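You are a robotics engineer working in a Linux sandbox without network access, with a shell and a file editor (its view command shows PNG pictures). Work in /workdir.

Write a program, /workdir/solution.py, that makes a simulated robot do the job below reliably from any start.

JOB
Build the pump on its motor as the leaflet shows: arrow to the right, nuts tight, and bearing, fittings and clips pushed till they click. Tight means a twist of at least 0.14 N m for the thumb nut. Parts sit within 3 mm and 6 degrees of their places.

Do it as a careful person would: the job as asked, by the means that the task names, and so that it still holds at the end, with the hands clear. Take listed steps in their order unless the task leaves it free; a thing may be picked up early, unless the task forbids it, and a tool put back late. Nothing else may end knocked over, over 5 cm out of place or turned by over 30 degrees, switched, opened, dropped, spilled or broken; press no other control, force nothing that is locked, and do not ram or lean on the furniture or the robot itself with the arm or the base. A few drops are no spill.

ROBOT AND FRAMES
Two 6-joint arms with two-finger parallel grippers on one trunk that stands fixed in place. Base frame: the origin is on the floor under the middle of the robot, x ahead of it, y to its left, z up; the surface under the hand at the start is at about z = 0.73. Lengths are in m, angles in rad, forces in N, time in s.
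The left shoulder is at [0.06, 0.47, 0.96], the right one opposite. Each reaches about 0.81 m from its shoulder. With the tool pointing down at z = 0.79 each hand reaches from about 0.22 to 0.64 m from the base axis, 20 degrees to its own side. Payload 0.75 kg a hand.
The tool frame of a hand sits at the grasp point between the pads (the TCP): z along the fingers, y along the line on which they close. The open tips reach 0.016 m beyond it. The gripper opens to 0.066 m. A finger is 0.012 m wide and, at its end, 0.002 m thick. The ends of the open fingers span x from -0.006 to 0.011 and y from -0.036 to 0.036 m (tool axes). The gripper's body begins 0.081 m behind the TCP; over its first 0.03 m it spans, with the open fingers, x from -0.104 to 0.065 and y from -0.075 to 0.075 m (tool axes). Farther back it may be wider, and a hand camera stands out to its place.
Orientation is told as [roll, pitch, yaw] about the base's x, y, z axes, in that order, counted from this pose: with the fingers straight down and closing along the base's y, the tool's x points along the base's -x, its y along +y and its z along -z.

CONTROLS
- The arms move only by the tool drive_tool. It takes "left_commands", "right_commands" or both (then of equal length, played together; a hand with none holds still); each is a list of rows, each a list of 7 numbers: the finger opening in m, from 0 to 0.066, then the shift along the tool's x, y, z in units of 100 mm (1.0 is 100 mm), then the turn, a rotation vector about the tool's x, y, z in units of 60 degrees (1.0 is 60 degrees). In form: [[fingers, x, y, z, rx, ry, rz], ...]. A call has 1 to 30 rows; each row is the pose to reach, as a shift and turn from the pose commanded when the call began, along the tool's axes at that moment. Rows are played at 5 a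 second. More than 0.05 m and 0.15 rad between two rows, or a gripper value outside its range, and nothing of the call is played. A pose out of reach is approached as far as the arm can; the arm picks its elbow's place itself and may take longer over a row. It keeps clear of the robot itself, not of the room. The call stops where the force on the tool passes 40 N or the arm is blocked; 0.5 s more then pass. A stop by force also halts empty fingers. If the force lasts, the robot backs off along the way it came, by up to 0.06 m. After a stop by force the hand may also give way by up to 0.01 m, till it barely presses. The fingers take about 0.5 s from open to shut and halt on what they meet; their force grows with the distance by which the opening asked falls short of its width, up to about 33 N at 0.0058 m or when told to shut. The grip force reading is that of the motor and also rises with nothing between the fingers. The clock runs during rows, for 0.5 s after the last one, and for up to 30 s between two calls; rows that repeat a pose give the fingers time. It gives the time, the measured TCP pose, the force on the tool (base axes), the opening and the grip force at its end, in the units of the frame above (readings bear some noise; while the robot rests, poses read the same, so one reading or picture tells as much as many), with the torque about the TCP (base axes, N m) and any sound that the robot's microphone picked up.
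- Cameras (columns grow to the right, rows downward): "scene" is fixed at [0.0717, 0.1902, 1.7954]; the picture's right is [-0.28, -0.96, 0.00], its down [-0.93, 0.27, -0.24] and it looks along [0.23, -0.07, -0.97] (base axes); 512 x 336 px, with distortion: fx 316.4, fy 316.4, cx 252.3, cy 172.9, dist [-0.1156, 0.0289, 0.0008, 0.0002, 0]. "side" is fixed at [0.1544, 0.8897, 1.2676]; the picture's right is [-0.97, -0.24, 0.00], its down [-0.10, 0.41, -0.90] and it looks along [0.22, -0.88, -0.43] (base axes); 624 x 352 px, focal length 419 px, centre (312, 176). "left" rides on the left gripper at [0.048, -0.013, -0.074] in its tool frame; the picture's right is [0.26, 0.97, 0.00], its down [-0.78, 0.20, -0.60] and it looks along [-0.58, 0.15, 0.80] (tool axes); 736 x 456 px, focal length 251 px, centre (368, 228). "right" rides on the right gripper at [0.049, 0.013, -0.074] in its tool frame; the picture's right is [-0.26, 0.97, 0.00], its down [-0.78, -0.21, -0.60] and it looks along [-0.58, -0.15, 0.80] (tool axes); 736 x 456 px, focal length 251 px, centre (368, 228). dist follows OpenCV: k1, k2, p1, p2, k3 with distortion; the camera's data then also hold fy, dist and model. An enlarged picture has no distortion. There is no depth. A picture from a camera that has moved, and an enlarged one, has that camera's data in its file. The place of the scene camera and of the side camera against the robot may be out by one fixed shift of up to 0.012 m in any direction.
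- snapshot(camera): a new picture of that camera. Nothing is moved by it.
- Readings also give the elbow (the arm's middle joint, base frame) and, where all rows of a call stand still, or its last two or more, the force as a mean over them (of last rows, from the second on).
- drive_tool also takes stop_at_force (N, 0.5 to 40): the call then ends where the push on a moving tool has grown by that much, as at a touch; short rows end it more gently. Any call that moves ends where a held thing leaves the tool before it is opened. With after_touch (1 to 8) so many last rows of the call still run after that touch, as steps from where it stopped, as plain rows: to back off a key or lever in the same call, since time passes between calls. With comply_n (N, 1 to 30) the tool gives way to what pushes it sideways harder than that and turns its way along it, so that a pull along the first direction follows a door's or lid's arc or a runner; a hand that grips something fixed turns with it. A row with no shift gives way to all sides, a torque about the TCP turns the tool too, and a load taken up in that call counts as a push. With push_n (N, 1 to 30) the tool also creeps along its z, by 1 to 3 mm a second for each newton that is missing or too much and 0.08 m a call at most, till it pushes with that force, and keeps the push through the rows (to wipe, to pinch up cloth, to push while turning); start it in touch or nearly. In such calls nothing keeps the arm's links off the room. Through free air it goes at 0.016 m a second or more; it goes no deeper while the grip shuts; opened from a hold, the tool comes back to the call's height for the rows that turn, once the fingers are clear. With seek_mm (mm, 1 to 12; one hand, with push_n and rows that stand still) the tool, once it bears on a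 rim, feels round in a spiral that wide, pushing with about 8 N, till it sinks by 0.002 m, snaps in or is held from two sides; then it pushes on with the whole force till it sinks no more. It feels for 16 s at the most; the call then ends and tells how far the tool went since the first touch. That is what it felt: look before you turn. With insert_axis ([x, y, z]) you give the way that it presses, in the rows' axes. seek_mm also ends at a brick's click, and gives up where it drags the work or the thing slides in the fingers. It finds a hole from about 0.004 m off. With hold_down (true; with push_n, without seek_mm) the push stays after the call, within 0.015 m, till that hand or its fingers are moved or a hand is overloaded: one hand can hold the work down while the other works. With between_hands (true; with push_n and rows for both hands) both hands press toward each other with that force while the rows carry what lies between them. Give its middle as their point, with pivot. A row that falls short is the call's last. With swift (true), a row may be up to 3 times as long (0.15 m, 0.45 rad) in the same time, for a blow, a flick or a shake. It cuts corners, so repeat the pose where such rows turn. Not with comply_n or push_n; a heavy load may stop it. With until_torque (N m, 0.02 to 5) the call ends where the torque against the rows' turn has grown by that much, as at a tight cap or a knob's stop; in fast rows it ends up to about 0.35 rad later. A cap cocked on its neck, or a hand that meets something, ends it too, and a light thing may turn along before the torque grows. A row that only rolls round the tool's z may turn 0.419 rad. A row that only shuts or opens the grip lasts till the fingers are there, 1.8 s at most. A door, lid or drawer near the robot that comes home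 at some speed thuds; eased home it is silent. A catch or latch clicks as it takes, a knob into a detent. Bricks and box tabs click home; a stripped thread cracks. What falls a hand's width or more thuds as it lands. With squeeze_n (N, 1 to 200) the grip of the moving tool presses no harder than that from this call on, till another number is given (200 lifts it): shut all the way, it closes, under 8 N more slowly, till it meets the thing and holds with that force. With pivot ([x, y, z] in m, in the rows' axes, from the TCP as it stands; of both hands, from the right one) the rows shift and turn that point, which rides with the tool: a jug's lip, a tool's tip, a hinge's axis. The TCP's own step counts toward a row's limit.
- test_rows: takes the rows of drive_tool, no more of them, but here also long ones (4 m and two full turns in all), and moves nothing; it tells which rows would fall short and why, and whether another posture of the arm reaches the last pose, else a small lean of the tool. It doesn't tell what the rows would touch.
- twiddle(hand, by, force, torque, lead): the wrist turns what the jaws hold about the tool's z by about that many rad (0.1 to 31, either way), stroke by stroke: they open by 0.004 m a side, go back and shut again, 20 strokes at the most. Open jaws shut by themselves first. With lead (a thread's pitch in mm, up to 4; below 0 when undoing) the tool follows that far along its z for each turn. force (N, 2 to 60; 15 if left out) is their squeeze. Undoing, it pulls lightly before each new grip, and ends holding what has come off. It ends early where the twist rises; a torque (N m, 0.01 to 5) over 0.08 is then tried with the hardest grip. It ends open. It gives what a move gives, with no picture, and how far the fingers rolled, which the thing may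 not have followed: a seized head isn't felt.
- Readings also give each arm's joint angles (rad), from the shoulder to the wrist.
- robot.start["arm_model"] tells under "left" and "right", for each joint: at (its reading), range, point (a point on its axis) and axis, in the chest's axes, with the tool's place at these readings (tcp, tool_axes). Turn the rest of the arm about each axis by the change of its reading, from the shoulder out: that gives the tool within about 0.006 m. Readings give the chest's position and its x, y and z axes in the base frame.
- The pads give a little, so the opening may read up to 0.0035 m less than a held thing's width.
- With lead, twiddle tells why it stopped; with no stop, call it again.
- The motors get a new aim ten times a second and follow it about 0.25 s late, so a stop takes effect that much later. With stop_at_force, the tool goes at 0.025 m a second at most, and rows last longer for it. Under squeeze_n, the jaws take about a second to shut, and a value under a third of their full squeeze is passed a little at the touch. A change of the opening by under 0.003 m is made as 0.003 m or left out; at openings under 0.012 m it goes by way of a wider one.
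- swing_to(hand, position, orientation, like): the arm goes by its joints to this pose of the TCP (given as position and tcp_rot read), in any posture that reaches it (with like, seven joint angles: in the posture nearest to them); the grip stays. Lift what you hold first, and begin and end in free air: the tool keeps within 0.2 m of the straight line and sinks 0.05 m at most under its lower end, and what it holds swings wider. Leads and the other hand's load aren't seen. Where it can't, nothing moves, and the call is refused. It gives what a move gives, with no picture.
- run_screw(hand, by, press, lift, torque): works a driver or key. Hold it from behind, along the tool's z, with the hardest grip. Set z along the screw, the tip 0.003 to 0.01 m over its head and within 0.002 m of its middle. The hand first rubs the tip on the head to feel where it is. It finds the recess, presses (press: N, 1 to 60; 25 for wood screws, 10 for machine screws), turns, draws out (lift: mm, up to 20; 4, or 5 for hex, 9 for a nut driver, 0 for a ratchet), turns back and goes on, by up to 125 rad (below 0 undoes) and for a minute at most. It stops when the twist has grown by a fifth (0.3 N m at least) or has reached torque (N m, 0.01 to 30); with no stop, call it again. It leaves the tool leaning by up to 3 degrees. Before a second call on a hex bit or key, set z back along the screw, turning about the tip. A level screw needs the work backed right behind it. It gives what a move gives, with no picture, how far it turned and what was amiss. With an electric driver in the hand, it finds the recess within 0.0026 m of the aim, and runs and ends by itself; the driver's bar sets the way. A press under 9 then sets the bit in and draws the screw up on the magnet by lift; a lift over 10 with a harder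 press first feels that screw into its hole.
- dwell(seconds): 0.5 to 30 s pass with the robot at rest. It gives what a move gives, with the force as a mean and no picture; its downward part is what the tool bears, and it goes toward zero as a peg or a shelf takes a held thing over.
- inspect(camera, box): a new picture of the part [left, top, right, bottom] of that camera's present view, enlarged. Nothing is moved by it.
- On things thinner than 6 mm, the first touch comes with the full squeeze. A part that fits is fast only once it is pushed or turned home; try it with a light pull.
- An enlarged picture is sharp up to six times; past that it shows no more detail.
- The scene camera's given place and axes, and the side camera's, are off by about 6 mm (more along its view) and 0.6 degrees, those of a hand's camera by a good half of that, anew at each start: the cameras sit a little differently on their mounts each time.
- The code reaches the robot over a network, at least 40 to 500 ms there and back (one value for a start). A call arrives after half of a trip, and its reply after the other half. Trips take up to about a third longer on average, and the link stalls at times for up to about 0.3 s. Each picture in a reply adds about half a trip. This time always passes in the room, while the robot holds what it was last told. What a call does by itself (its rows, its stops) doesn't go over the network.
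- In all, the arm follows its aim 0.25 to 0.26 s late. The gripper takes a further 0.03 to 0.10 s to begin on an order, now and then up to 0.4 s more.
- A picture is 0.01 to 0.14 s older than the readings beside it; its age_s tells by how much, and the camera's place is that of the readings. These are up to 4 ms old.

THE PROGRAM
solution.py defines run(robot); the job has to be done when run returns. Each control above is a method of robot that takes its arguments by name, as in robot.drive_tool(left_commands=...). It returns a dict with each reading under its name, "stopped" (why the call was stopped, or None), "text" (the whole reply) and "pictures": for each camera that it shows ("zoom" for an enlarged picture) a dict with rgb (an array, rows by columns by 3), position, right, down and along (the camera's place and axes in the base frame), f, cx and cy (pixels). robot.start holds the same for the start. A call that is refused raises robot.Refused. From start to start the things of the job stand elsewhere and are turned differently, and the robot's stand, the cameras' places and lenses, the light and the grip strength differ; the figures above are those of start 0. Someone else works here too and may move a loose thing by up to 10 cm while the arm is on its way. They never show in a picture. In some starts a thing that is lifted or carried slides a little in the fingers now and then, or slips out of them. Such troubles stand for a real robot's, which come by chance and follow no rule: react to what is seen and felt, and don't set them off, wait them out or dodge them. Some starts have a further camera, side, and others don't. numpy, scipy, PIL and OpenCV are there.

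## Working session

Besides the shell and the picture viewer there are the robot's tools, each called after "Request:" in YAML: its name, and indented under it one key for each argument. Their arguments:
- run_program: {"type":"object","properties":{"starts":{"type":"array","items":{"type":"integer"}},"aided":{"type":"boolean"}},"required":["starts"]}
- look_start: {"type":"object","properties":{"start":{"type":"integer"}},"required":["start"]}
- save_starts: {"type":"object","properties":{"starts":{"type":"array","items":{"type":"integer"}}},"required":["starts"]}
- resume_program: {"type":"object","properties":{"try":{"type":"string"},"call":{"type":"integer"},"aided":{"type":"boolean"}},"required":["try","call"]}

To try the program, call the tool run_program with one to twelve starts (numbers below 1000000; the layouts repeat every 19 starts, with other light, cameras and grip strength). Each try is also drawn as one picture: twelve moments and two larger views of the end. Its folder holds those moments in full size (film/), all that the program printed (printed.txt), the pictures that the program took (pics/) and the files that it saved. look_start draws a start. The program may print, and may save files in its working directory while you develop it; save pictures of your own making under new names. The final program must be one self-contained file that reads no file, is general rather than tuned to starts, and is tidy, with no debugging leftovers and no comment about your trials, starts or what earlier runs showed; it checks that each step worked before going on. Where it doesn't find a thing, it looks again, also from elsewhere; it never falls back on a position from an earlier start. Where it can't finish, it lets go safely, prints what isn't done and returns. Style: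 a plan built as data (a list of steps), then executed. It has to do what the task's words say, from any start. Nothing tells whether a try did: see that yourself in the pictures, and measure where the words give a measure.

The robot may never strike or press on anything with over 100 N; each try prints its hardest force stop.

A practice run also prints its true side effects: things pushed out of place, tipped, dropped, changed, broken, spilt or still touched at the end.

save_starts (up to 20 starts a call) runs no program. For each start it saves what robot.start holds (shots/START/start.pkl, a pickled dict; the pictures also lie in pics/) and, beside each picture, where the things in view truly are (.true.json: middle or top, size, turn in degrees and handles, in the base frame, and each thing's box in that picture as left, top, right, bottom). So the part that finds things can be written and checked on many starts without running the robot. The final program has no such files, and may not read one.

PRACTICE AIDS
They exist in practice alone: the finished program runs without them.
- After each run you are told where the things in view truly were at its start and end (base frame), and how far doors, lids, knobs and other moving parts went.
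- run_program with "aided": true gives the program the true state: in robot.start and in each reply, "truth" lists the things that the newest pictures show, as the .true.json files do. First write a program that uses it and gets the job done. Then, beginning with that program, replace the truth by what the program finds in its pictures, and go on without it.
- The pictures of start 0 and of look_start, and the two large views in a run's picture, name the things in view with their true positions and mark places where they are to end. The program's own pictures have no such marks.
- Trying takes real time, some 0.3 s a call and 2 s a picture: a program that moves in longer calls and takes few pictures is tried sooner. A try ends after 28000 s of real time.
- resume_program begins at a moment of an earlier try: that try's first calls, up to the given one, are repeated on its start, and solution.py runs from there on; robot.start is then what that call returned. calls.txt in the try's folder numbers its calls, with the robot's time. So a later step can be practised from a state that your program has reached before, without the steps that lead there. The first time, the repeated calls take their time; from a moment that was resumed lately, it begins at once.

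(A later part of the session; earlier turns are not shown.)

```bash
cd /workdir; cat src/g_arm.py src/h_sight.py
```

```text
# ---------------------------------------------------------------- moving an arm

FRICTION_BAND = np.array([4.0, 10.0, 5.5, 2.0, 3.0, 5.0]) * 1e-3
REST_SCATTER = np.array([1.5, 2.0, 2.0, 3.0, 3.0, 3.0]) * 1e-3
STIFFNESS = np.array([70.0, 255.0, 200.0, 10.0, 55.0, 10.0])
ROW_SHIFT, ROW_TURN = 0.045, 0.135


class Friction:
    """Learns by how much each joint rests short of its aim: a sag, and a band against its motion."""

    def __init__(self):
        self.state = np.column_stack([np.zeros(6), FRICTION_BAND])
        self.cov = np.array([np.diag([0.01, 0.25 * band]) ** 2 for band in FRICTION_BAND])

    def offset(self, way):
        return self.state[:, 0] + way * self.state[:, 1]

    def forget(self, sag):
        self.cov[:, 0, 0] += sag ** 2

    def learn(self, miss, travel, way, distance):
        """Takes in a rest: `travel` is how far each joint has gone since it last turned round."""
        self.forget(0.0006 + 0.012 * distance)
        self.cov[:, 1, 1] += (0.02 * FRICTION_BAND) ** 2
        for j in range(6):
            sliding = abs(way[j]) == 1 and travel[j] * way[j] > 0.002
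            pushed = np.sign(travel[j]) if abs(travel[j]) > 0.002 else 0.0
            row = np.array([1.0, pushed or way[j]])
            noise = REST_SCATTER[j] ** 2 * (1 if sliding else 3)
            gain = self.cov[j] @ row / (row @ self.cov[j] @ row + noise)
            self.state[j] += gain * (miss[j] - row @ self.state[j])
            self.cov[j] -= np.outer(gain, row @ self.cov[j])
        self.state[:, 1] = np.clip(self.state[:, 1], 0.4 * FRICTION_BAND, 1.6 * FRICTION_BAND)


class Errors:
    """A Kalman filter over what the readings miss: each arm's joint offsets, play and tool mount, and
    the motor's pose."""

    PLAY = np.array([2.5, 1.5, 1.5, 2.0, 2.0, 2.0]) * 1e-3
    MOTOR = slice(36, 42)

    def __init__(self):
        arm = [0.015, 0.007, 0.007, 0.06, 0.06, 0.06, *self.PLAY, *[0.001] * 3, *[0.005] * 3]
        self.cov = np.diag(arm + arm + [0.1, 0.1, 0.001, 0.002, 0.002, 0.04]) ** 2
        self.state, self.motor_guess = np.zeros(42), shift(0.45, 0, MOTOR_FOOT)

    def block(self, side, k):
        first = 18 * HANDS.index(side) + 6 * k
        return slice(first, first + 6)

    def joints(self, side):
        return self.state[self.block(side, 0)] + self.state[self.block(side, 1)]

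    def mount(self, side):
        return moved(np.eye(4), self.state[self.block(side, 2)])

    def motor(self):
        return moved(self.motor_guess, self.state[self.MOTOR])

    def loosen(self, side, travel):
        """After a move the play seen before it says less."""
        play, kept = self.block(side, 1), 0.9 * np.exp(-np.abs(travel) / 0.06)
        self.state[play] *= kept
        self.cov[play] *= kept[:, None]
        self.cov[:, play] *= kept
        self.cov[play, play] += np.diag((1 - kept ** 2) * self.PLAY ** 2)

    def slope(self, arm, point, on_motor):
        """How each error would seem to move a thing at that point, as the arm's camera sees it."""
        tool, slope, lever = arm.tool(), np.zeros((6, 42)), np.eye(6)
        lever[:3, 3:] = -cross_matrix(point - tool[:3, 3])
        slope[:, self.block(arm.side, 0)] = slope[:, self.block(arm.side, 1)] = arm.linkage.jacobian(arm.posture())
        slope[:, self.block(arm.side, 2)] = np.kron(np.eye(2), tool[:3, :3])
        slope = -lever @ slope
        if on_motor:
            slope[:, self.MOTOR] = np.eye(6)
            slope[:3, 39:] = -cross_matrix(point - self.motor()[:3, 3])
        return slope

    def update(self, slope, prior_cov, step, cov):
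        """Takes in a fit that moved by `step` from its prior and left the covariance `cov`."""
        gain = self.cov @ slope.T @ np.linalg.inv(prior_cov)
        change = gain @ step
        self.state += change
        self.cov += np.diag((0.04 * change) ** 2) - gain @ (prior_cov - cov) @ gain.T


class Arm:
    """One arm, driven by its joints. `errors` holds what sight has shown to be wrong in its readings."""

    def __init__(self, robot, side, errors):
        self.robot, self.side, self.errors = robot, side, errors
        self.linkage = Linkage(robot.start["arm_model"][side], robot.start["chest position"])
        self.outward, self.friction = np.sign(self.linkage.shoulder[1]), Friction()
        self.read(robot.start)
        self.aim, self.jaws = self.joints.copy(), WIDEST
        self.picture = View(robot.start["pictures"][side])
        self.camera = inv(self.linkage.forward(self.joints)[0]) @ self.picture.pose
        self.held = None

    def read(self, reply):
        def get(name):
            return reply[f"{self.side}_{name}"]
        self.joints, self.opening = np.array(get("joint angles"))[JOINTS], get("opening")
        self.force = np.array(reply.get(f"{self.side}_mean force") or get("wrist_force"))
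        self.torque, self.reply = np.array(get("torque")), reply

    def posture(self):
        return self.joints + self.errors.joints(self.side)

    def tool_at(self, posture):
        return self.linkage.forward(posture)[0] @ self.errors.mount(self.side)

    def tool(self):
        return self.tool_at(self.posture())

    def posture_for(self, tool):
        return self.linkage.solve(tool @ inv(self.errors.mount(self.side)))

    def send(self, aims, jaws=None, **options):
        """Plays the joint aims, one a row; tells why the robot stopped, if it did."""
        jaws = np.broadcast_to(self.jaws if jaws is None else jaws, len(aims))
        before = self.joints
        for first in range(0, len(aims), 30):
            origin = inv(self.linkage.forward(self.aim)[0])
            steps = [origin @ self.linkage.forward(aim)[0] for aim in aims[first:first + 30]]
            rows = [[float(v) for v in (width, *step[:3, 3] * 10, *rotvec(step) / (60 * DEG))]
                    for width, step in zip(jaws[first:], steps)]
            self.read(self.robot.drive_tool(**{f"{self.side}_commands": rows}, **options))
            self.aim, self.jaws = aims[first + len(rows) - 1], rows[-1][0]
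            if self.reply["stopped"]:
                self.aim = self.joints + self.friction.offset(0)
                self.friction.forget(0.02)
                break
        self.errors.loosen(self.side, self.joints - before)
        return self.reply["stopped"]

    def spaced(self, aims):
        """The aims, with rows put between those that lie too far apart."""
        rows = [self.aim]
        for aim in aims:
            start, count = rows[-1], 0
            while True:
                count += 1
                part = [start + (aim - start) * k / count for k in range(count + 1)]
                poses = [self.linkage.forward(q)[0] for q in part]
                steps = [gap(b, a) for a, b in zip(poses, poses[1:])]
                if all(norm(s[:3]) < ROW_SHIFT and norm(s[3:]) < ROW_TURN for s in steps):
                    break
            rows += part[1:]
        return rows[1:]

    def follow(self, postures, free=True, settle=3, **options):
        """Goes through the postures, each joint led by its friction, and comes to rest at the last."""
        before, shown = self.joints, self.errors.joints(self.side)
        goals = np.array(postures) - shown
        aims, way, turned = [], np.zeros(6), before
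        for step, goal in zip(np.diff([before, *goals], axis=0), goals):
            turned = np.where(way * step < 0, goal - step, turned)
            way = np.clip(np.where(way * step < 0, 0, way) + step / 0.001, -1, 1)
            aims.append(goal + self.friction.offset(way))
        aims = self.spaced(aims + aims[-1:] * settle + [goals[-1] + self.friction.offset(0)])
        stopped = self.send(aims, **options)
        trace_move(self, goals[-1], before, way)
        if free and not stopped:
            self.friction.learn(goals[-1] + self.friction.offset(way) - self.joints, self.joints - turned, way,
                                norm(self.joints - before))
        return stopped

    def line(self, start, end, pace):
        """Postures on the straight way between two tool poses, `pace` metres apart."""
        step = gap(end, start)
        count = int(np.ceil(max(norm(step[:3]), 0.2 * norm(step[3:]), 1e-9) / pace))
        postures = self.posture_for(np.array([blend(start, end, (k + 1) / count) for k in range(count)]))
        if np.isnan(postures).any():
            raise Setback("out of reach")
        return postures

    def glide(self, tool, pace=0.008, **options):
        return self.follow(self.line(self.tool(), tool, pace), **options)

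    def press(self, tool, forces, **options):
        """Aims at the pose, each joint led on by as much as the forces, one a row, would bend it back."""
        posture = self.posture_for(tool)
        if np.isnan(posture).any():
            raise Setback("out of reach")
        rest = posture - self.errors.joints(self.side) + self.friction.offset(0)
        lever = self.linkage.jacobian(posture)[:3].T / STIFFNESS[:, None]
        return self.send(self.spaced([rest + lever @ force for force in forces]), **options)

    def grip(self, width, **options):
        return self.send([self.aim] * 3, np.clip(width, 0, WIDEST), **options)

    def look(self, points=None, margin=0.01, most=5.0):
        """A picture of the hand's camera, enlarged round the points; its pose is in the tool's frame."""
        if points is None:
            return View(self.robot.snapshot(camera=self.side)["pictures"][self.side], self.camera)
        pixels, depth = self.picture.placed(self.tool() @ self.camera).project(points)
        size = self.picture.size
        pad = (margin * self.picture.f / depth)[:, None]
        low, high = np.clip((pixels - pad).min(axis=0), 0, size), np.clip((pixels + pad).max(axis=0), 0, size)
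        half = size / 2 * np.clip(((high - low) / size).max(), 1 / most, 1)
        middle = np.clip((low + high) / 2, half, size - half)
        window = [int(round(v)) for v in (*(middle - half), *(middle + half))]
        return View(self.robot.inspect(camera=self.side, box=window)["pictures"]["zoom"], self.camera)
# ---------------------------------------------------------------- seeing

PARKED = {"left": (0.28, 0.47, 1.06), "right": (0.28, -0.47, 1.06)}
GOOD_FIT = 0.38


def leaning(yaw, lean):
    """The tool's axes when its camera's side, lowered by `lean`, faces away from the direction `yaw`."""
    return rot(yaw * Z) @ rot(-lean * Y) @ FINGERS_DOWN


def tilts(angle):
    return [np.zeros(3), *(s * angle * axis for axis in (X, Y, Z) for s in (-1, 1))]


class Eyes:
    """Fits the models to the hand cameras' pictures and keeps the arms' errors up to date."""

    def __init__(self, errors):
        self.errors, self.built = errors, {}
        self.rebuild()

    def rebuild(self):
        """Makes the pump's model anew from the motor and the parts that are on it."""
        self.pump = Shape().add(MOTOR)
        for part in self.built.values():
            self.pump.add(part.kind.shape, part.pose)
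        self.pump_cloud = np.vstack([MOTOR_CLOUD, *(apply(p.pose, p.kind.cloud) for p in self.built.values())])

    def blockers(self, arm, with_held=True):
        shape = fingers(arm.opening)
        if arm.held and with_held:
            shape.add(arm.held.kind.shape, arm.held.pose)
        return Shape().add(shape, arm.tool(), edges=False)

    def find_fingers(self, arm):
        """Sets the camera's place against the fingers from a picture of them."""
        for width in (0.044, 0.036, 0.052):
            arm.grip(width)
            arm.grip(width)
            view = arm.look(apply(arm.tool(), [TIP - 0.012 * Z + s * width / 2 * Y for s in (-1, 1)]), 0.012)
            cov = spread((0.003, 0.003, 0.006), 0.4 * DEG, view.pose, -view.pose[:3, 3])
            guesses = [moved(np.eye(4), depth * view.pose[:3, 2]) for depth in (0, -0.005, 0.005, -0.01, 0.01)]
            fit = locate(fingers(arm.opening), [view], guesses, cov, 0.008, tries=6, prior=np.eye(4))
            note("fingers", fit)
            if fit.support > 0.45:
                arm.camera = inv(fit.pose) @ arm.camera
                return
        raise Setback(f"the {arm.side} camera doesn't show its fingers")

    def sight(self, arm, view, shape, prior, own_cov=None, guesses=None, reach=None, blockers=None):
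        """The fit of a model near its prior pose. Without a covariance of its own it stands on the motor."""
        tool = arm.tool()
        view = view.placed(tool @ view.pose)
        slope = self.errors.slope(arm, prior[:3, 3], own_cov is None)
        cov = slope @ self.errors.cov @ slope.T + spread(0.0003, 0.1 * DEG) + (0 if own_cov is None else own_cov)
        blockers = blockers or self.blockers(arm)
        reach = reach or 3 * np.sqrt(np.trace(cov[:3, :3]) / 3) + 0.001
        fit = locate(shape, [view], guesses or [prior], cov, reach, blockers, prior=prior)
        fit.good = fit.support > GOOD_FIT and fit.surprise < 6
        if fit.good:
            self.errors.update(slope, cov, gap(fit.pose, prior), fit.cov)
            fit.seen = arm.tool() @ inv(tool) @ fit.pose
        note("sight", fit)
        return fit

    def see_pump(self, arm, view=None, rough=False):
        motor = self.errors.motor()
        view = view or arm.look(apply(motor, self.pump.vertices()), 0.04 if rough else 0.008)
        guesses = [moved(motor, (0, 0, 0, *tilt)) for tilt in tilts(4 * DEG)] if rough else None
        return self.sight(arm, view, self.pump, motor, guesses=guesses, reach=0.05 if rough else None)

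    def see_load(self, arm, view=None):
        """Finds how the held part sits in the fingers."""
        held = arm.held
        if arm.opening < held.width - 0.006:
            raise Setback(f"the {held.kind.name} isn't in the fingers")
        view = view or arm.look(apply(arm.tool() @ held.pose, held.kind.vertices), 0.006)
        for looseness, swings in ((1, [0]), (3, [0, -12, 12, -25, 25, -40, 40])):
            guesses = [shift(*TIP) @ turn(swing * DEG * Y) @ shift(*-TIP) @ held.pose for swing in swings]
            cov = spread(looseness * np.array([0.001, 0.0005, 0.001]), looseness * DEG * np.array([1.2, 3.0, 1.2]),
                         lever=held.pose[:3, 3] - TIP)
            fit = locate(held.kind.shape, [view], guesses, cov, 0.003 * looseness, fingers(arm.opening))
            note("load", fit)
            if fit.support > GOOD_FIT:
                held.pose = fit.pose
                return fit
        raise Setback(f"the {held.kind.name} can't be made out in the fingers")

    def spot_motor(self, arm):
        """Searches a wide picture for the motor; tells where it seems to stand, or None."""
        view = arm.look()
        view = view.placed(arm.tool() @ view.pose)
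        guesses = [shift(x, y, MOTOR_FOOT) for x in (0.35, 0.43, 0.51, 0.59) for y in np.arange(-0.32, 0.33, 0.08)]
        guesses = [g for g in guesses if view.holds(view.project(g[:3, 3] + 0.05 * Z)[0], 30)]
        cov = spread((0.06, 0.06, 0.02), 4 * DEG)
        fit = locate(MOTOR, [view], guesses, cov, 0.05, self.blockers(arm), tries=8, cell=2, reaches=(8, 5, 3))
        note("spot", fit)
        return fit.pose if fit.support > GOOD_FIT else None
```

```bash
cd /workdir; cat src/i_bench.py src/j_route.py
```

```text
# ---------------------------------------------------------------- what is on the table

CELL = 0.0015
PALM_MARGIN = 0.005
GRID = np.stack(np.meshgrid(np.arange(0.15, 0.82, CELL), np.arange(-0.72, 0.72, CELL), [TABLE + 0.008],
                            indexing="ij"), axis=-1)[:, :, 0]


class Tints:
    """A wide picture's brightness and tint, each against that of the wooden table."""

    def __init__(self, view, blockers):
        self.view, self.blockers = view, blockers
        logs = np.log(cv2.GaussianBlur(view.rgb.astype(np.float32), (0, 0), 0.8) + 6)
        self.image = logs @ np.array([[0, 1, 0], [1, -1, 0], [0, -1, 1]], np.float32).T
        pixels, depth = view.project(GRID[::8, ::8].reshape(-1, 3))
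        table = sample(self.image, pixels[None])[0][view.holds(pixels) & (depth > 0.05)]
        table = table[table[:, 0] > np.quantile(table[:, 0], 0.9) - 0.9]
        warmth = table[:, 1] - table[:, 2]
        self.wood = np.median(table[warmth > np.quantile(warmth, 0.85) - 0.15], axis=0)
        self.image -= self.wood

    def at(self, points):
        """The tints at the points (rows by columns), how unlike wood they are, and which are in the picture."""
        pixels, depth = self.view.project(points)
        tints = sample(self.image, pixels)
        return tints, np.hypot(tints[..., 1] / 0.1, tints[..., 2] / 0.15), self.view.holds(pixels) & (depth > 0.05)

    def hidden(self, points, blockers=None, grown=0.003):
        return (blockers or self.blockers).hides(points, self.view.pose[:3, 3], grown)


class Bench:
    """The loose things and the obstacles, as they were last seen."""

    def __init__(self, eyes):
        self.eyes, self.things = eyes, []
        self.furnish(Shape())

    def furnish(self, leaflet):
        self.furniture = Shape().add(BASE_PLATE).add(leaflet)
        self.furniture_cloud = self.furniture.cloud(0.012)

    def fixed(self):
        return Shape().add(self.eyes.pump, self.eyes.errors.motor(), edges=False).add(self.furniture)

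    def obstacles(self, without=None):
        """Points on the pump and on the loose things."""
        return np.vstack([apply(self.eyes.errors.motor(), self.eyes.pump_cloud),
                          *(apply(t.pose, t.kind.cloud) for t in self.things if t is not without)])

    def clearance(self, arm, tool, opening, obstacles, load=None):
        """How far the hand, its load and the forearm stay from everything, less a margin for bulky things."""
        grip = fingers(opening)
        if load:
            grip.add(load.kind.shape, load.pose, edges=False)
        local, bulky = apply(inv(tool), obstacles), apply(inv(tool), self.furniture_cloud)
        local = np.vstack([local[np.abs(local + 0.1 * Z).max(axis=1) < 0.2], bulky[np.abs(bulky).max(axis=1) < 0.26]])
        tips, palm = apply(tool, grip.vertices()), apply(tool, PALM.vertices())
        wrist = apply(tool, arm.linkage.wrist_in_tool)
        along, offsets = unit(arm.linkage.shoulder - wrist), obstacles[::3] - wrist
        offsets -= np.maximum(offsets @ along, 0)[:, None] * along
        return min(grip.clearance(local[np.abs(local).max(axis=1) < 0.11]), PALM.clearance(local) - PALM_MARGIN,
                   tips[:, 2].min() - TABLE + 0.003, palm[:, 2].min() - TABLE - PALM_MARGIN,
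                   self.furniture.clearance(np.vstack([tips, palm])) - PALM_MARGIN,
                   np.linalg.norm(offsets, axis=1).min() - 0.045)

    def ground(self, point):
        """The height of what a thing at that place rests on."""
        if np.all(np.abs(apply(inv(self.eyes.errors.motor()), point)[:2]) < (0.055, 0.062)):
            return MOTOR_FOOT + 0.008
        holders = [t for t in self.things if t.kind is HOLDER and norm((t.middle() - point)[:2]) > 0.015]
        return TABLE + 0.006 * any(np.abs(apply(inv(t.pose), point)[:2]).max() < 0.052 for t in holders)

    def see(self, arm, thing, doubt=0.004):
        """Looks closely at a loose thing and corrects its pose."""
        kind = thing.kind
        view = arm.look(apply(thing.pose, kind.vertices), 0.004 + 2 * doubt)
        prior = kind.settled(thing.pose, self.ground(thing.middle()))
        blockers = self.eyes.blockers(arm).add(self.fixed())
        for height, tilt in ((0.0005, 0.3 * DEG), (0.005, 8 * DEG)):
            cov = spread((doubt, doubt, height), (tilt, tilt, 5 * DEG), lever=prior[:3, 3] - thing.middle())
            fit = self.eyes.sight(arm, view, kind.shape, prior, cov, blockers=blockers)
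            if fit.good:
                thing.pose = fit.seen
                return self.enter(thing)
        self.things = [other for other in self.things if other is not thing]
        raise Setback(f"the {kind.name} isn't where it was")

    def glance(self, arm):
        view = arm.look()
        return Tints(view.placed(arm.tool() @ view.pose), self.eyes.blockers(arm).add(self.fixed()))

    def find_leaflet(self, glances):
        """Places the leaflet where the pictures show paper inside its lower edges and none outside."""
        def rim(inset):
            half = LEAFLET_HALF - inset
            return np.array([y * Y + inset * LEAFLET_SLOPE for y in np.linspace(-half, half, 16)]
                            + [s * half * Y + d * LEAFLET_SLOPE for s in (-1, 1) for d in np.linspace(0.01, 0.12, 8)])
        centre, step = np.array([*self.eyes.errors.motor()[:2, 3] + (0.21, 0), 0]), np.array([0.012, 0.02, 4 * DEG])
        papers, signs = [], np.repeat([1, -1], 32)
        for glance in glances:
            rows, columns = np.mgrid[:glance.view.size[1]:2, :glance.view.size[0]:2]
            rays = glance.view.rays(np.column_stack([columns.ravel(), rows.ravel()]))
            hidden = glance.hidden(glance.view.pose[:3, 3] + 0.3 * unit(rays)).reshape(rows.shape)
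            tints = glance.image[::2, ::2]
            paper = np.clip(1.5 - np.linalg.norm(tints[..., 1:] - GREY, axis=2) / 0.12, -1, 1)
            papers.append((np.minimum(paper, np.clip(3 * tints[..., 0] + 1, -1, 1)) * ~hidden).astype(np.float32))
        for span, inset in ((9, 0.009), (5, 0.003)):
            points = np.vstack([rim(inset), rim(-inset)])
            places = centre + step * np.array(list(itertools.product(range(-span, span + 1), repeat=3)))
            poses = [frame(rot(yaw * Z), (x, y, TABLE)) for x, y, yaw in places]
            world, scores = np.array([apply(pose, points) for pose in poses]), 0
            for glance, paper in zip(glances, papers):
                pixels, depth = glance.view.project(world)
                scores += (sample(paper, pixels / 2) * (glance.view.holds(pixels) & (depth > 0.05))) @ signs
            centre, step = places[np.argmax(scores)], step / 4
        log("leaflet", centre * (1000, 1000, 57.3), scores.max())
        self.furnish(Shape().add(LEAFLET, poses[np.argmax(scores)]))

    def scan(self, arm, glance=None, around=None, radius=0.45):
        """Strikes out the things that are gone from a wide picture, and takes in the new ones."""
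        glance = glance or self.glance(arm)
        blockers = self.eyes.blockers(arm).add(self.fixed())
        for thing in list(self.things):
            points = apply(thing.pose, thing.kind.cloud)[::3]
            _, odd, shown = (values[0] for values in glance.at(points[None]))
            shown &= ~glance.hidden(points, blockers)
            if shown.mean() > 0.7 and (odd[shown] > 0.45).mean() < 0.3:
                log("gone", thing.kind.name, thing.middle() * 1000)
                self.things.remove(thing)
        around = glance.view.pose[:3, 3] if around is None else around
        tints, odd, shown = glance.at(GRID)
        marked = shown & (odd > 0.62) & (np.linalg.norm(GRID[..., :2] - around[:2], axis=2) < radius + 0.1)
        known = Shape().add(self.furniture)
        for thing in self.things:
            known.add(thing.kind.shape, thing.pose, edges=False)
        marked[marked] = ~glance.hidden(GRID[marked], blockers)
        marked[marked] = ~glance.hidden(GRID[marked], known, 0.007)
        marked = cv2.morphologyEx(marked.astype(np.uint8), cv2.MORPH_CLOSE, np.ones((3, 3)))
        marked = cv2.morphologyEx(marked, cv2.MORPH_OPEN, np.ones((3, 3)))
        keep_scan(glance, marked)
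        count, labels, stats, _ = cv2.connectedComponentsWithStats(marked)
        for k in np.argsort(-stats[:, 4]):
            if k and stats[k, 4] * CELL ** 2 > 60e-6 and stats[k, 2:4].max() * CELL < 0.17:
                blob = labels == k
                place = GRID[blob].mean(axis=0)
                covered = any(norm((t.middle() - place)[:2]) < 0.6 * t.kind.radius for t in self.things
                              if t.kind is not HOLDER)
                if norm((place - around)[:2]) < radius and not covered:
                    tint = np.average(tints[blob][:, 1:], axis=0, weights=np.minimum(odd[blob], 3) ** 2)
                    self.identify(arm, place, ConvexHull(GRID[blob][:, :2]).volume, tint)

    def identify(self, arm, place, area, tint):
        """Fits the kinds of like tint and size to an enlarged picture of a patch, and lists the best."""
        options = [(kind, rest) for kind in KINDS for rest in kind.rests
                   if norm(tint - kind.tint) < 0.2 + 0.35 * norm(kind.tint) and 0.3 < area / kind.area(rest) < 3.5]
        log("patch", place * 1000, round(area * 1e6), tint, [k.name for k, _ in options])
        if not options:
            return
        view = arm.look(place[None], 2 * max(kind.radius for kind, _ in options))
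        view = view.placed(arm.tool() @ view.pose)
        blockers, fits = self.eyes.blockers(arm).add(self.fixed()), []
        for kind, rest in options:
            guesses = [shift(*place[:2], self.ground(place)) @ yaw @ rest for yaw in kind.yaws(rest)]
            cov = spread((0.015, 0.015, 0.004), (1.5 * DEG, 1.5 * DEG, 15 * DEG))
            fit = locate(kind.shape, [view], guesses, cov, 0.006 + 0.4 * kind.radius, blockers, reaches=(12, 6, 3))
            whole = Trace(kind.shape, fit.pose, view, border=-400)
            fit.kind, fit.merit = kind, fit.merit * min(1, 0.25 + fit.count / max(len(whole.points), 1))
            fits.append(fit)
        best = max(fits, key=lambda fit: fit.merit)
        log("    ", [(f.kind.name, round(f.merit, 2)) for f in fits])
        note(best.kind.name.replace(" ", "_"), best)
        if best.merit > 0.42:
            self.enter(Thing(best.kind, best.pose))

    def enter(self, thing):
        """Lists a thing in place of whatever was thought to lie just there."""
        def overlaps(other):
            apart = norm((other.middle() - thing.middle())[:2])
            stacked = (other.kind is HOLDER) != (thing.kind is HOLDER)
            return other is thing or apart < 0.5 * (other.kind.radius + thing.kind.radius) and not stacked
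        self.things = [other for other in self.things if not overlaps(other)] + [thing]
# ---------------------------------------------------------------- choosing grasps and ways

RELAY_COST = 2.0
RELAY_SPOTS = [(0.29, 0.0), (0.25, 0.1), (0.25, -0.1), (0.36, 0.28), (0.36, -0.28)]


def penalty(value, good, bad):
    """Nothing from `good` on, one at `bad`, and endless beyond it."""
    share = np.maximum((good - value) / (good - bad), 0)
    return np.where(share <= 1, share ** 2, np.inf)


def discomfort(arm, tools):
    """How ill each tool pose suits the arm; endless where it can't take it."""
    angles, limits = arm.posture_for(tools), arm.linkage.limits
    room = (np.minimum(angles - limits[:, 0], limits[:, 1] - angles) * (1, 4, 4, 1, 1.5, 1)).min(axis=-1)
    return (2 * penalty(arm.linkage.slack(tools), 0.04, 0.005) + penalty(room, 0.45, 0.12)
            + penalty(angles[..., 4], 0.6, 0.25) + np.nan_to_num(0.2 * angles[..., 3] ** 2 + 0.02 * angles[..., 5] ** 2))


def cheapest(costs):
    return tuple(int(k) for k in np.unravel_index(costs.argmin(), costs.shape))


def raised(pose, height):
    return shift(z=height) @ pose


def within_reach(arm, tool):
    """The pose, drawn level toward the shoulder if the arm needs that."""
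    for _ in range(60):
        if arm.linkage.slack(tool) > 0.015:
            break
        tool = moved(tool, unit((arm.linkage.shoulder - tool[:3, 3]) * (1, 1, 0)) * 0.01)
    return tool


class Place:
    """Placements of a part, each with its symmetric twins, and what every arm's grasps cost at them."""

    def __init__(self, bench, arms, kind, poses, lift, play, things=None, grasps=None):
        self.bench, self.arms, self.grasps, self.play, self.things = bench, arms, grasps or kind.grasps, play, things
        self.poses, self.clouds = np.array(poses)[:, None] @ spins(kind.folds), {}
        self.tools = self.poses[None] @ np.array([inv(grasp.pose) for grasp in self.grasps])[:, None, None]
        usable = self.tools[..., 2, 2] < 0.05
        tools = self.tools[usable]
        widths = np.broadcast_to(np.array([g.width + play for g in self.grasps])[:, None, None], usable.shape)[usable]
        lowest = (tools[:, 2, 3] - TABLE + (tools[:, 2, :3] @ PALM.vertices().T).min(axis=1) - PALM_MARGIN,
                  tools[:, 2, 3] - TABLE + (tools[:, 2, :3] @ fingers(0).vertices().T).min(axis=1)
                  - widths / 2 * np.abs(tools[:, 2, 1]))
        cost = (penalty(lowest[0], 0.02, 0.002) + penalty(lowest[1], 0.003, 0.001)
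                + (np.arctan2(-tools[:, 2, 0], -tools[:, 2, 2]) - 0.35) ** 2 + tools[:, 2, 1] ** 2)
        usable[usable], tools, cost = np.isfinite(cost), tools[np.isfinite(cost)], cost[np.isfinite(cost)]
        self.cost = np.full((len(arms), *usable.shape), np.inf)
        for costs, arm in zip(self.cost, arms):
            costs[usable] = cost + np.maximum(discomfort(arm, tools), 0.5 * discomfort(arm, shift(*lift) @ tools))
        self.best, self.checked = self.cost.min(axis=3), set()

    def twin(self, stance):
        return int(self.cost[stance].argmin())

    def confirm(self, stance):
        """Adds the cost of nearby obstacles to the best twin of (arm, grasp, placement); true if that was known."""
        (a, g, m), s = stance, self.twin(stance)
        if (*stance, s) in self.checked:
            return True
        without = self.things[m] if self.things else None
        if without not in self.clouds:
            self.clouds[without] = self.bench.obstacles(without)
        opening = min(self.grasps[g].width + self.play, WIDEST)
        room = self.bench.clearance(self.arms[a], self.tools[g, m, s], opening, self.clouds[without])
        self.cost[a, g, m, s] += 2 * penalty(room, 0.005, 0.0003)
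        self.best[stance] = self.cost[stance].min()
        self.checked.add((*stance, s))
        return False

    def best_pose(self):
        """The part's pose at the cheapest stance of all, or None."""
        while np.isfinite(self.best.min()):
            stance = cheapest(self.best)
            if self.confirm(stance):
                return self.poses[stance[2], self.twin(stance)]
        return None


class Leg:
    """One carry: which arm takes which thing by which grasp, and where it sets it down."""

    def __init__(self, source, start, target, end, cost):
        self.arm, self.grasp = source.arms[start[0]], source.grasps[start[1]]
        self.thing, self.cost, self.target = source.things[start[2]], cost, target
        self.pick = source.tools[(*start[1:], source.twin(start))]
        self.pose = target.poses[end[2], target.twin(end)]


def first_leg(source, seat, relays=None):
    """The first carry of the cheapest way from the source to the seat, with up to two rests on the table."""
    grip = np.array([grasp.cost for grasp in source.grasps])[:, None]
    while True:
        onward = [seat.best + grip]
        for _ in range(2 if relays else 0):
            resting = (relays.best + onward[-1].min(axis=2, keepdims=True)).min(axis=(0, 1)) + RELAY_COST
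            onward.append(relays.best + resting + grip)
        totals = [source.best + costs.min(axis=2, keepdims=True) for costs in onward]
        rests = int(np.argmin([total.min() for total in totals]))
        if not np.isfinite(totals[rests].min()):
            return None
        stances = [(source, cheapest(totals[rests]))]
        for left in range(rests, -1, -1):
            a, g, _ = stances[-1][1]
            m = int(onward[left][a, g].argmin())
            stances.append((relays if left else seat, (a, g, m)))
            if left:
                stances.append((relays, (*cheapest(relays.best[..., m] + onward[left - 1].min(axis=2)), m)))
        if all([place.confirm(stance) for place, stance in stances]):
            return Leg(*stances[0], *stances[1], totals[rests].min())


def relay_poses(bench, kind):
    """Resting poses on free spots of the table."""
    spots = GRID[54:300:7, 220:-220:7, :2].reshape(-1, 2)
    room = cKDTree(bench.obstacles()[:, :2]).query(spots)[0] - kind.radius
    costs = [np.linalg.norm(spots - wanted, axis=1) + 0.2 * penalty(room, 0.05, 0.008) for wanted in RELAY_SPOTS]
    return [shift(*spots[cost.argmin()], TABLE) @ yaw @ rest
            for cost in costs for rest in kind.rests for yaw in kind.yaws(rest)]


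def travel(bench, arm, goal):
    """Takes the hand to the pose, over whatever is in the way."""
    start, obstacles = arm.tool(), bench.obstacles()
    hand = fingers(arm.opening).add(PALM)
    if arm.held:
        hand.add(arm.held.kind.shape, arm.held.pose)

    def room(tool):
        return bench.clearance(arm, tool, arm.opening, obstacles, arm.held)

    def over(tool, level):
        return within_reach(arm, raised(tool, level - apply(tool, hand.vertices())[:, 2].min()))
    needed = min(0.015, 0.7 * room(start), 0.7 * room(goal))
    ways = []
    for level in (0, 0.79, 0.85, 0.925, 1.0, 1.06):
        ends = [over(t, level) if apply(t, hand.vertices())[:, 2].min() < level else t for t in (start, goal)]
        try:
            up, down = arm.line(start, ends[0], 0.025), arm.line(goal, ends[1], 0.025)[::-1]
        except Setback:
            continue
        across = np.linspace(up[-1], down[0], 2 + int(np.abs(down[0] - up[-1]).max() / 0.05))
        least = min(room(arm.tool_at(posture)) for posture in [*up, *across[1:-1], *down])
        ways.append((least, [*up, up[-1], down[0], *down, arm.posture_for(goal)]))
        if least >= needed:
            break
    least, way = max(ways, key=lambda way: way[0], default=(-1, None))
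    if least < min(needed, 0.002) - 0.002 or np.isnan(way).any():
        raise Setback(f"no free way for the {arm.side} arm")
    if arm.follow(way):
        raise Setback(f"the {arm.side} arm was stopped on its way")
```

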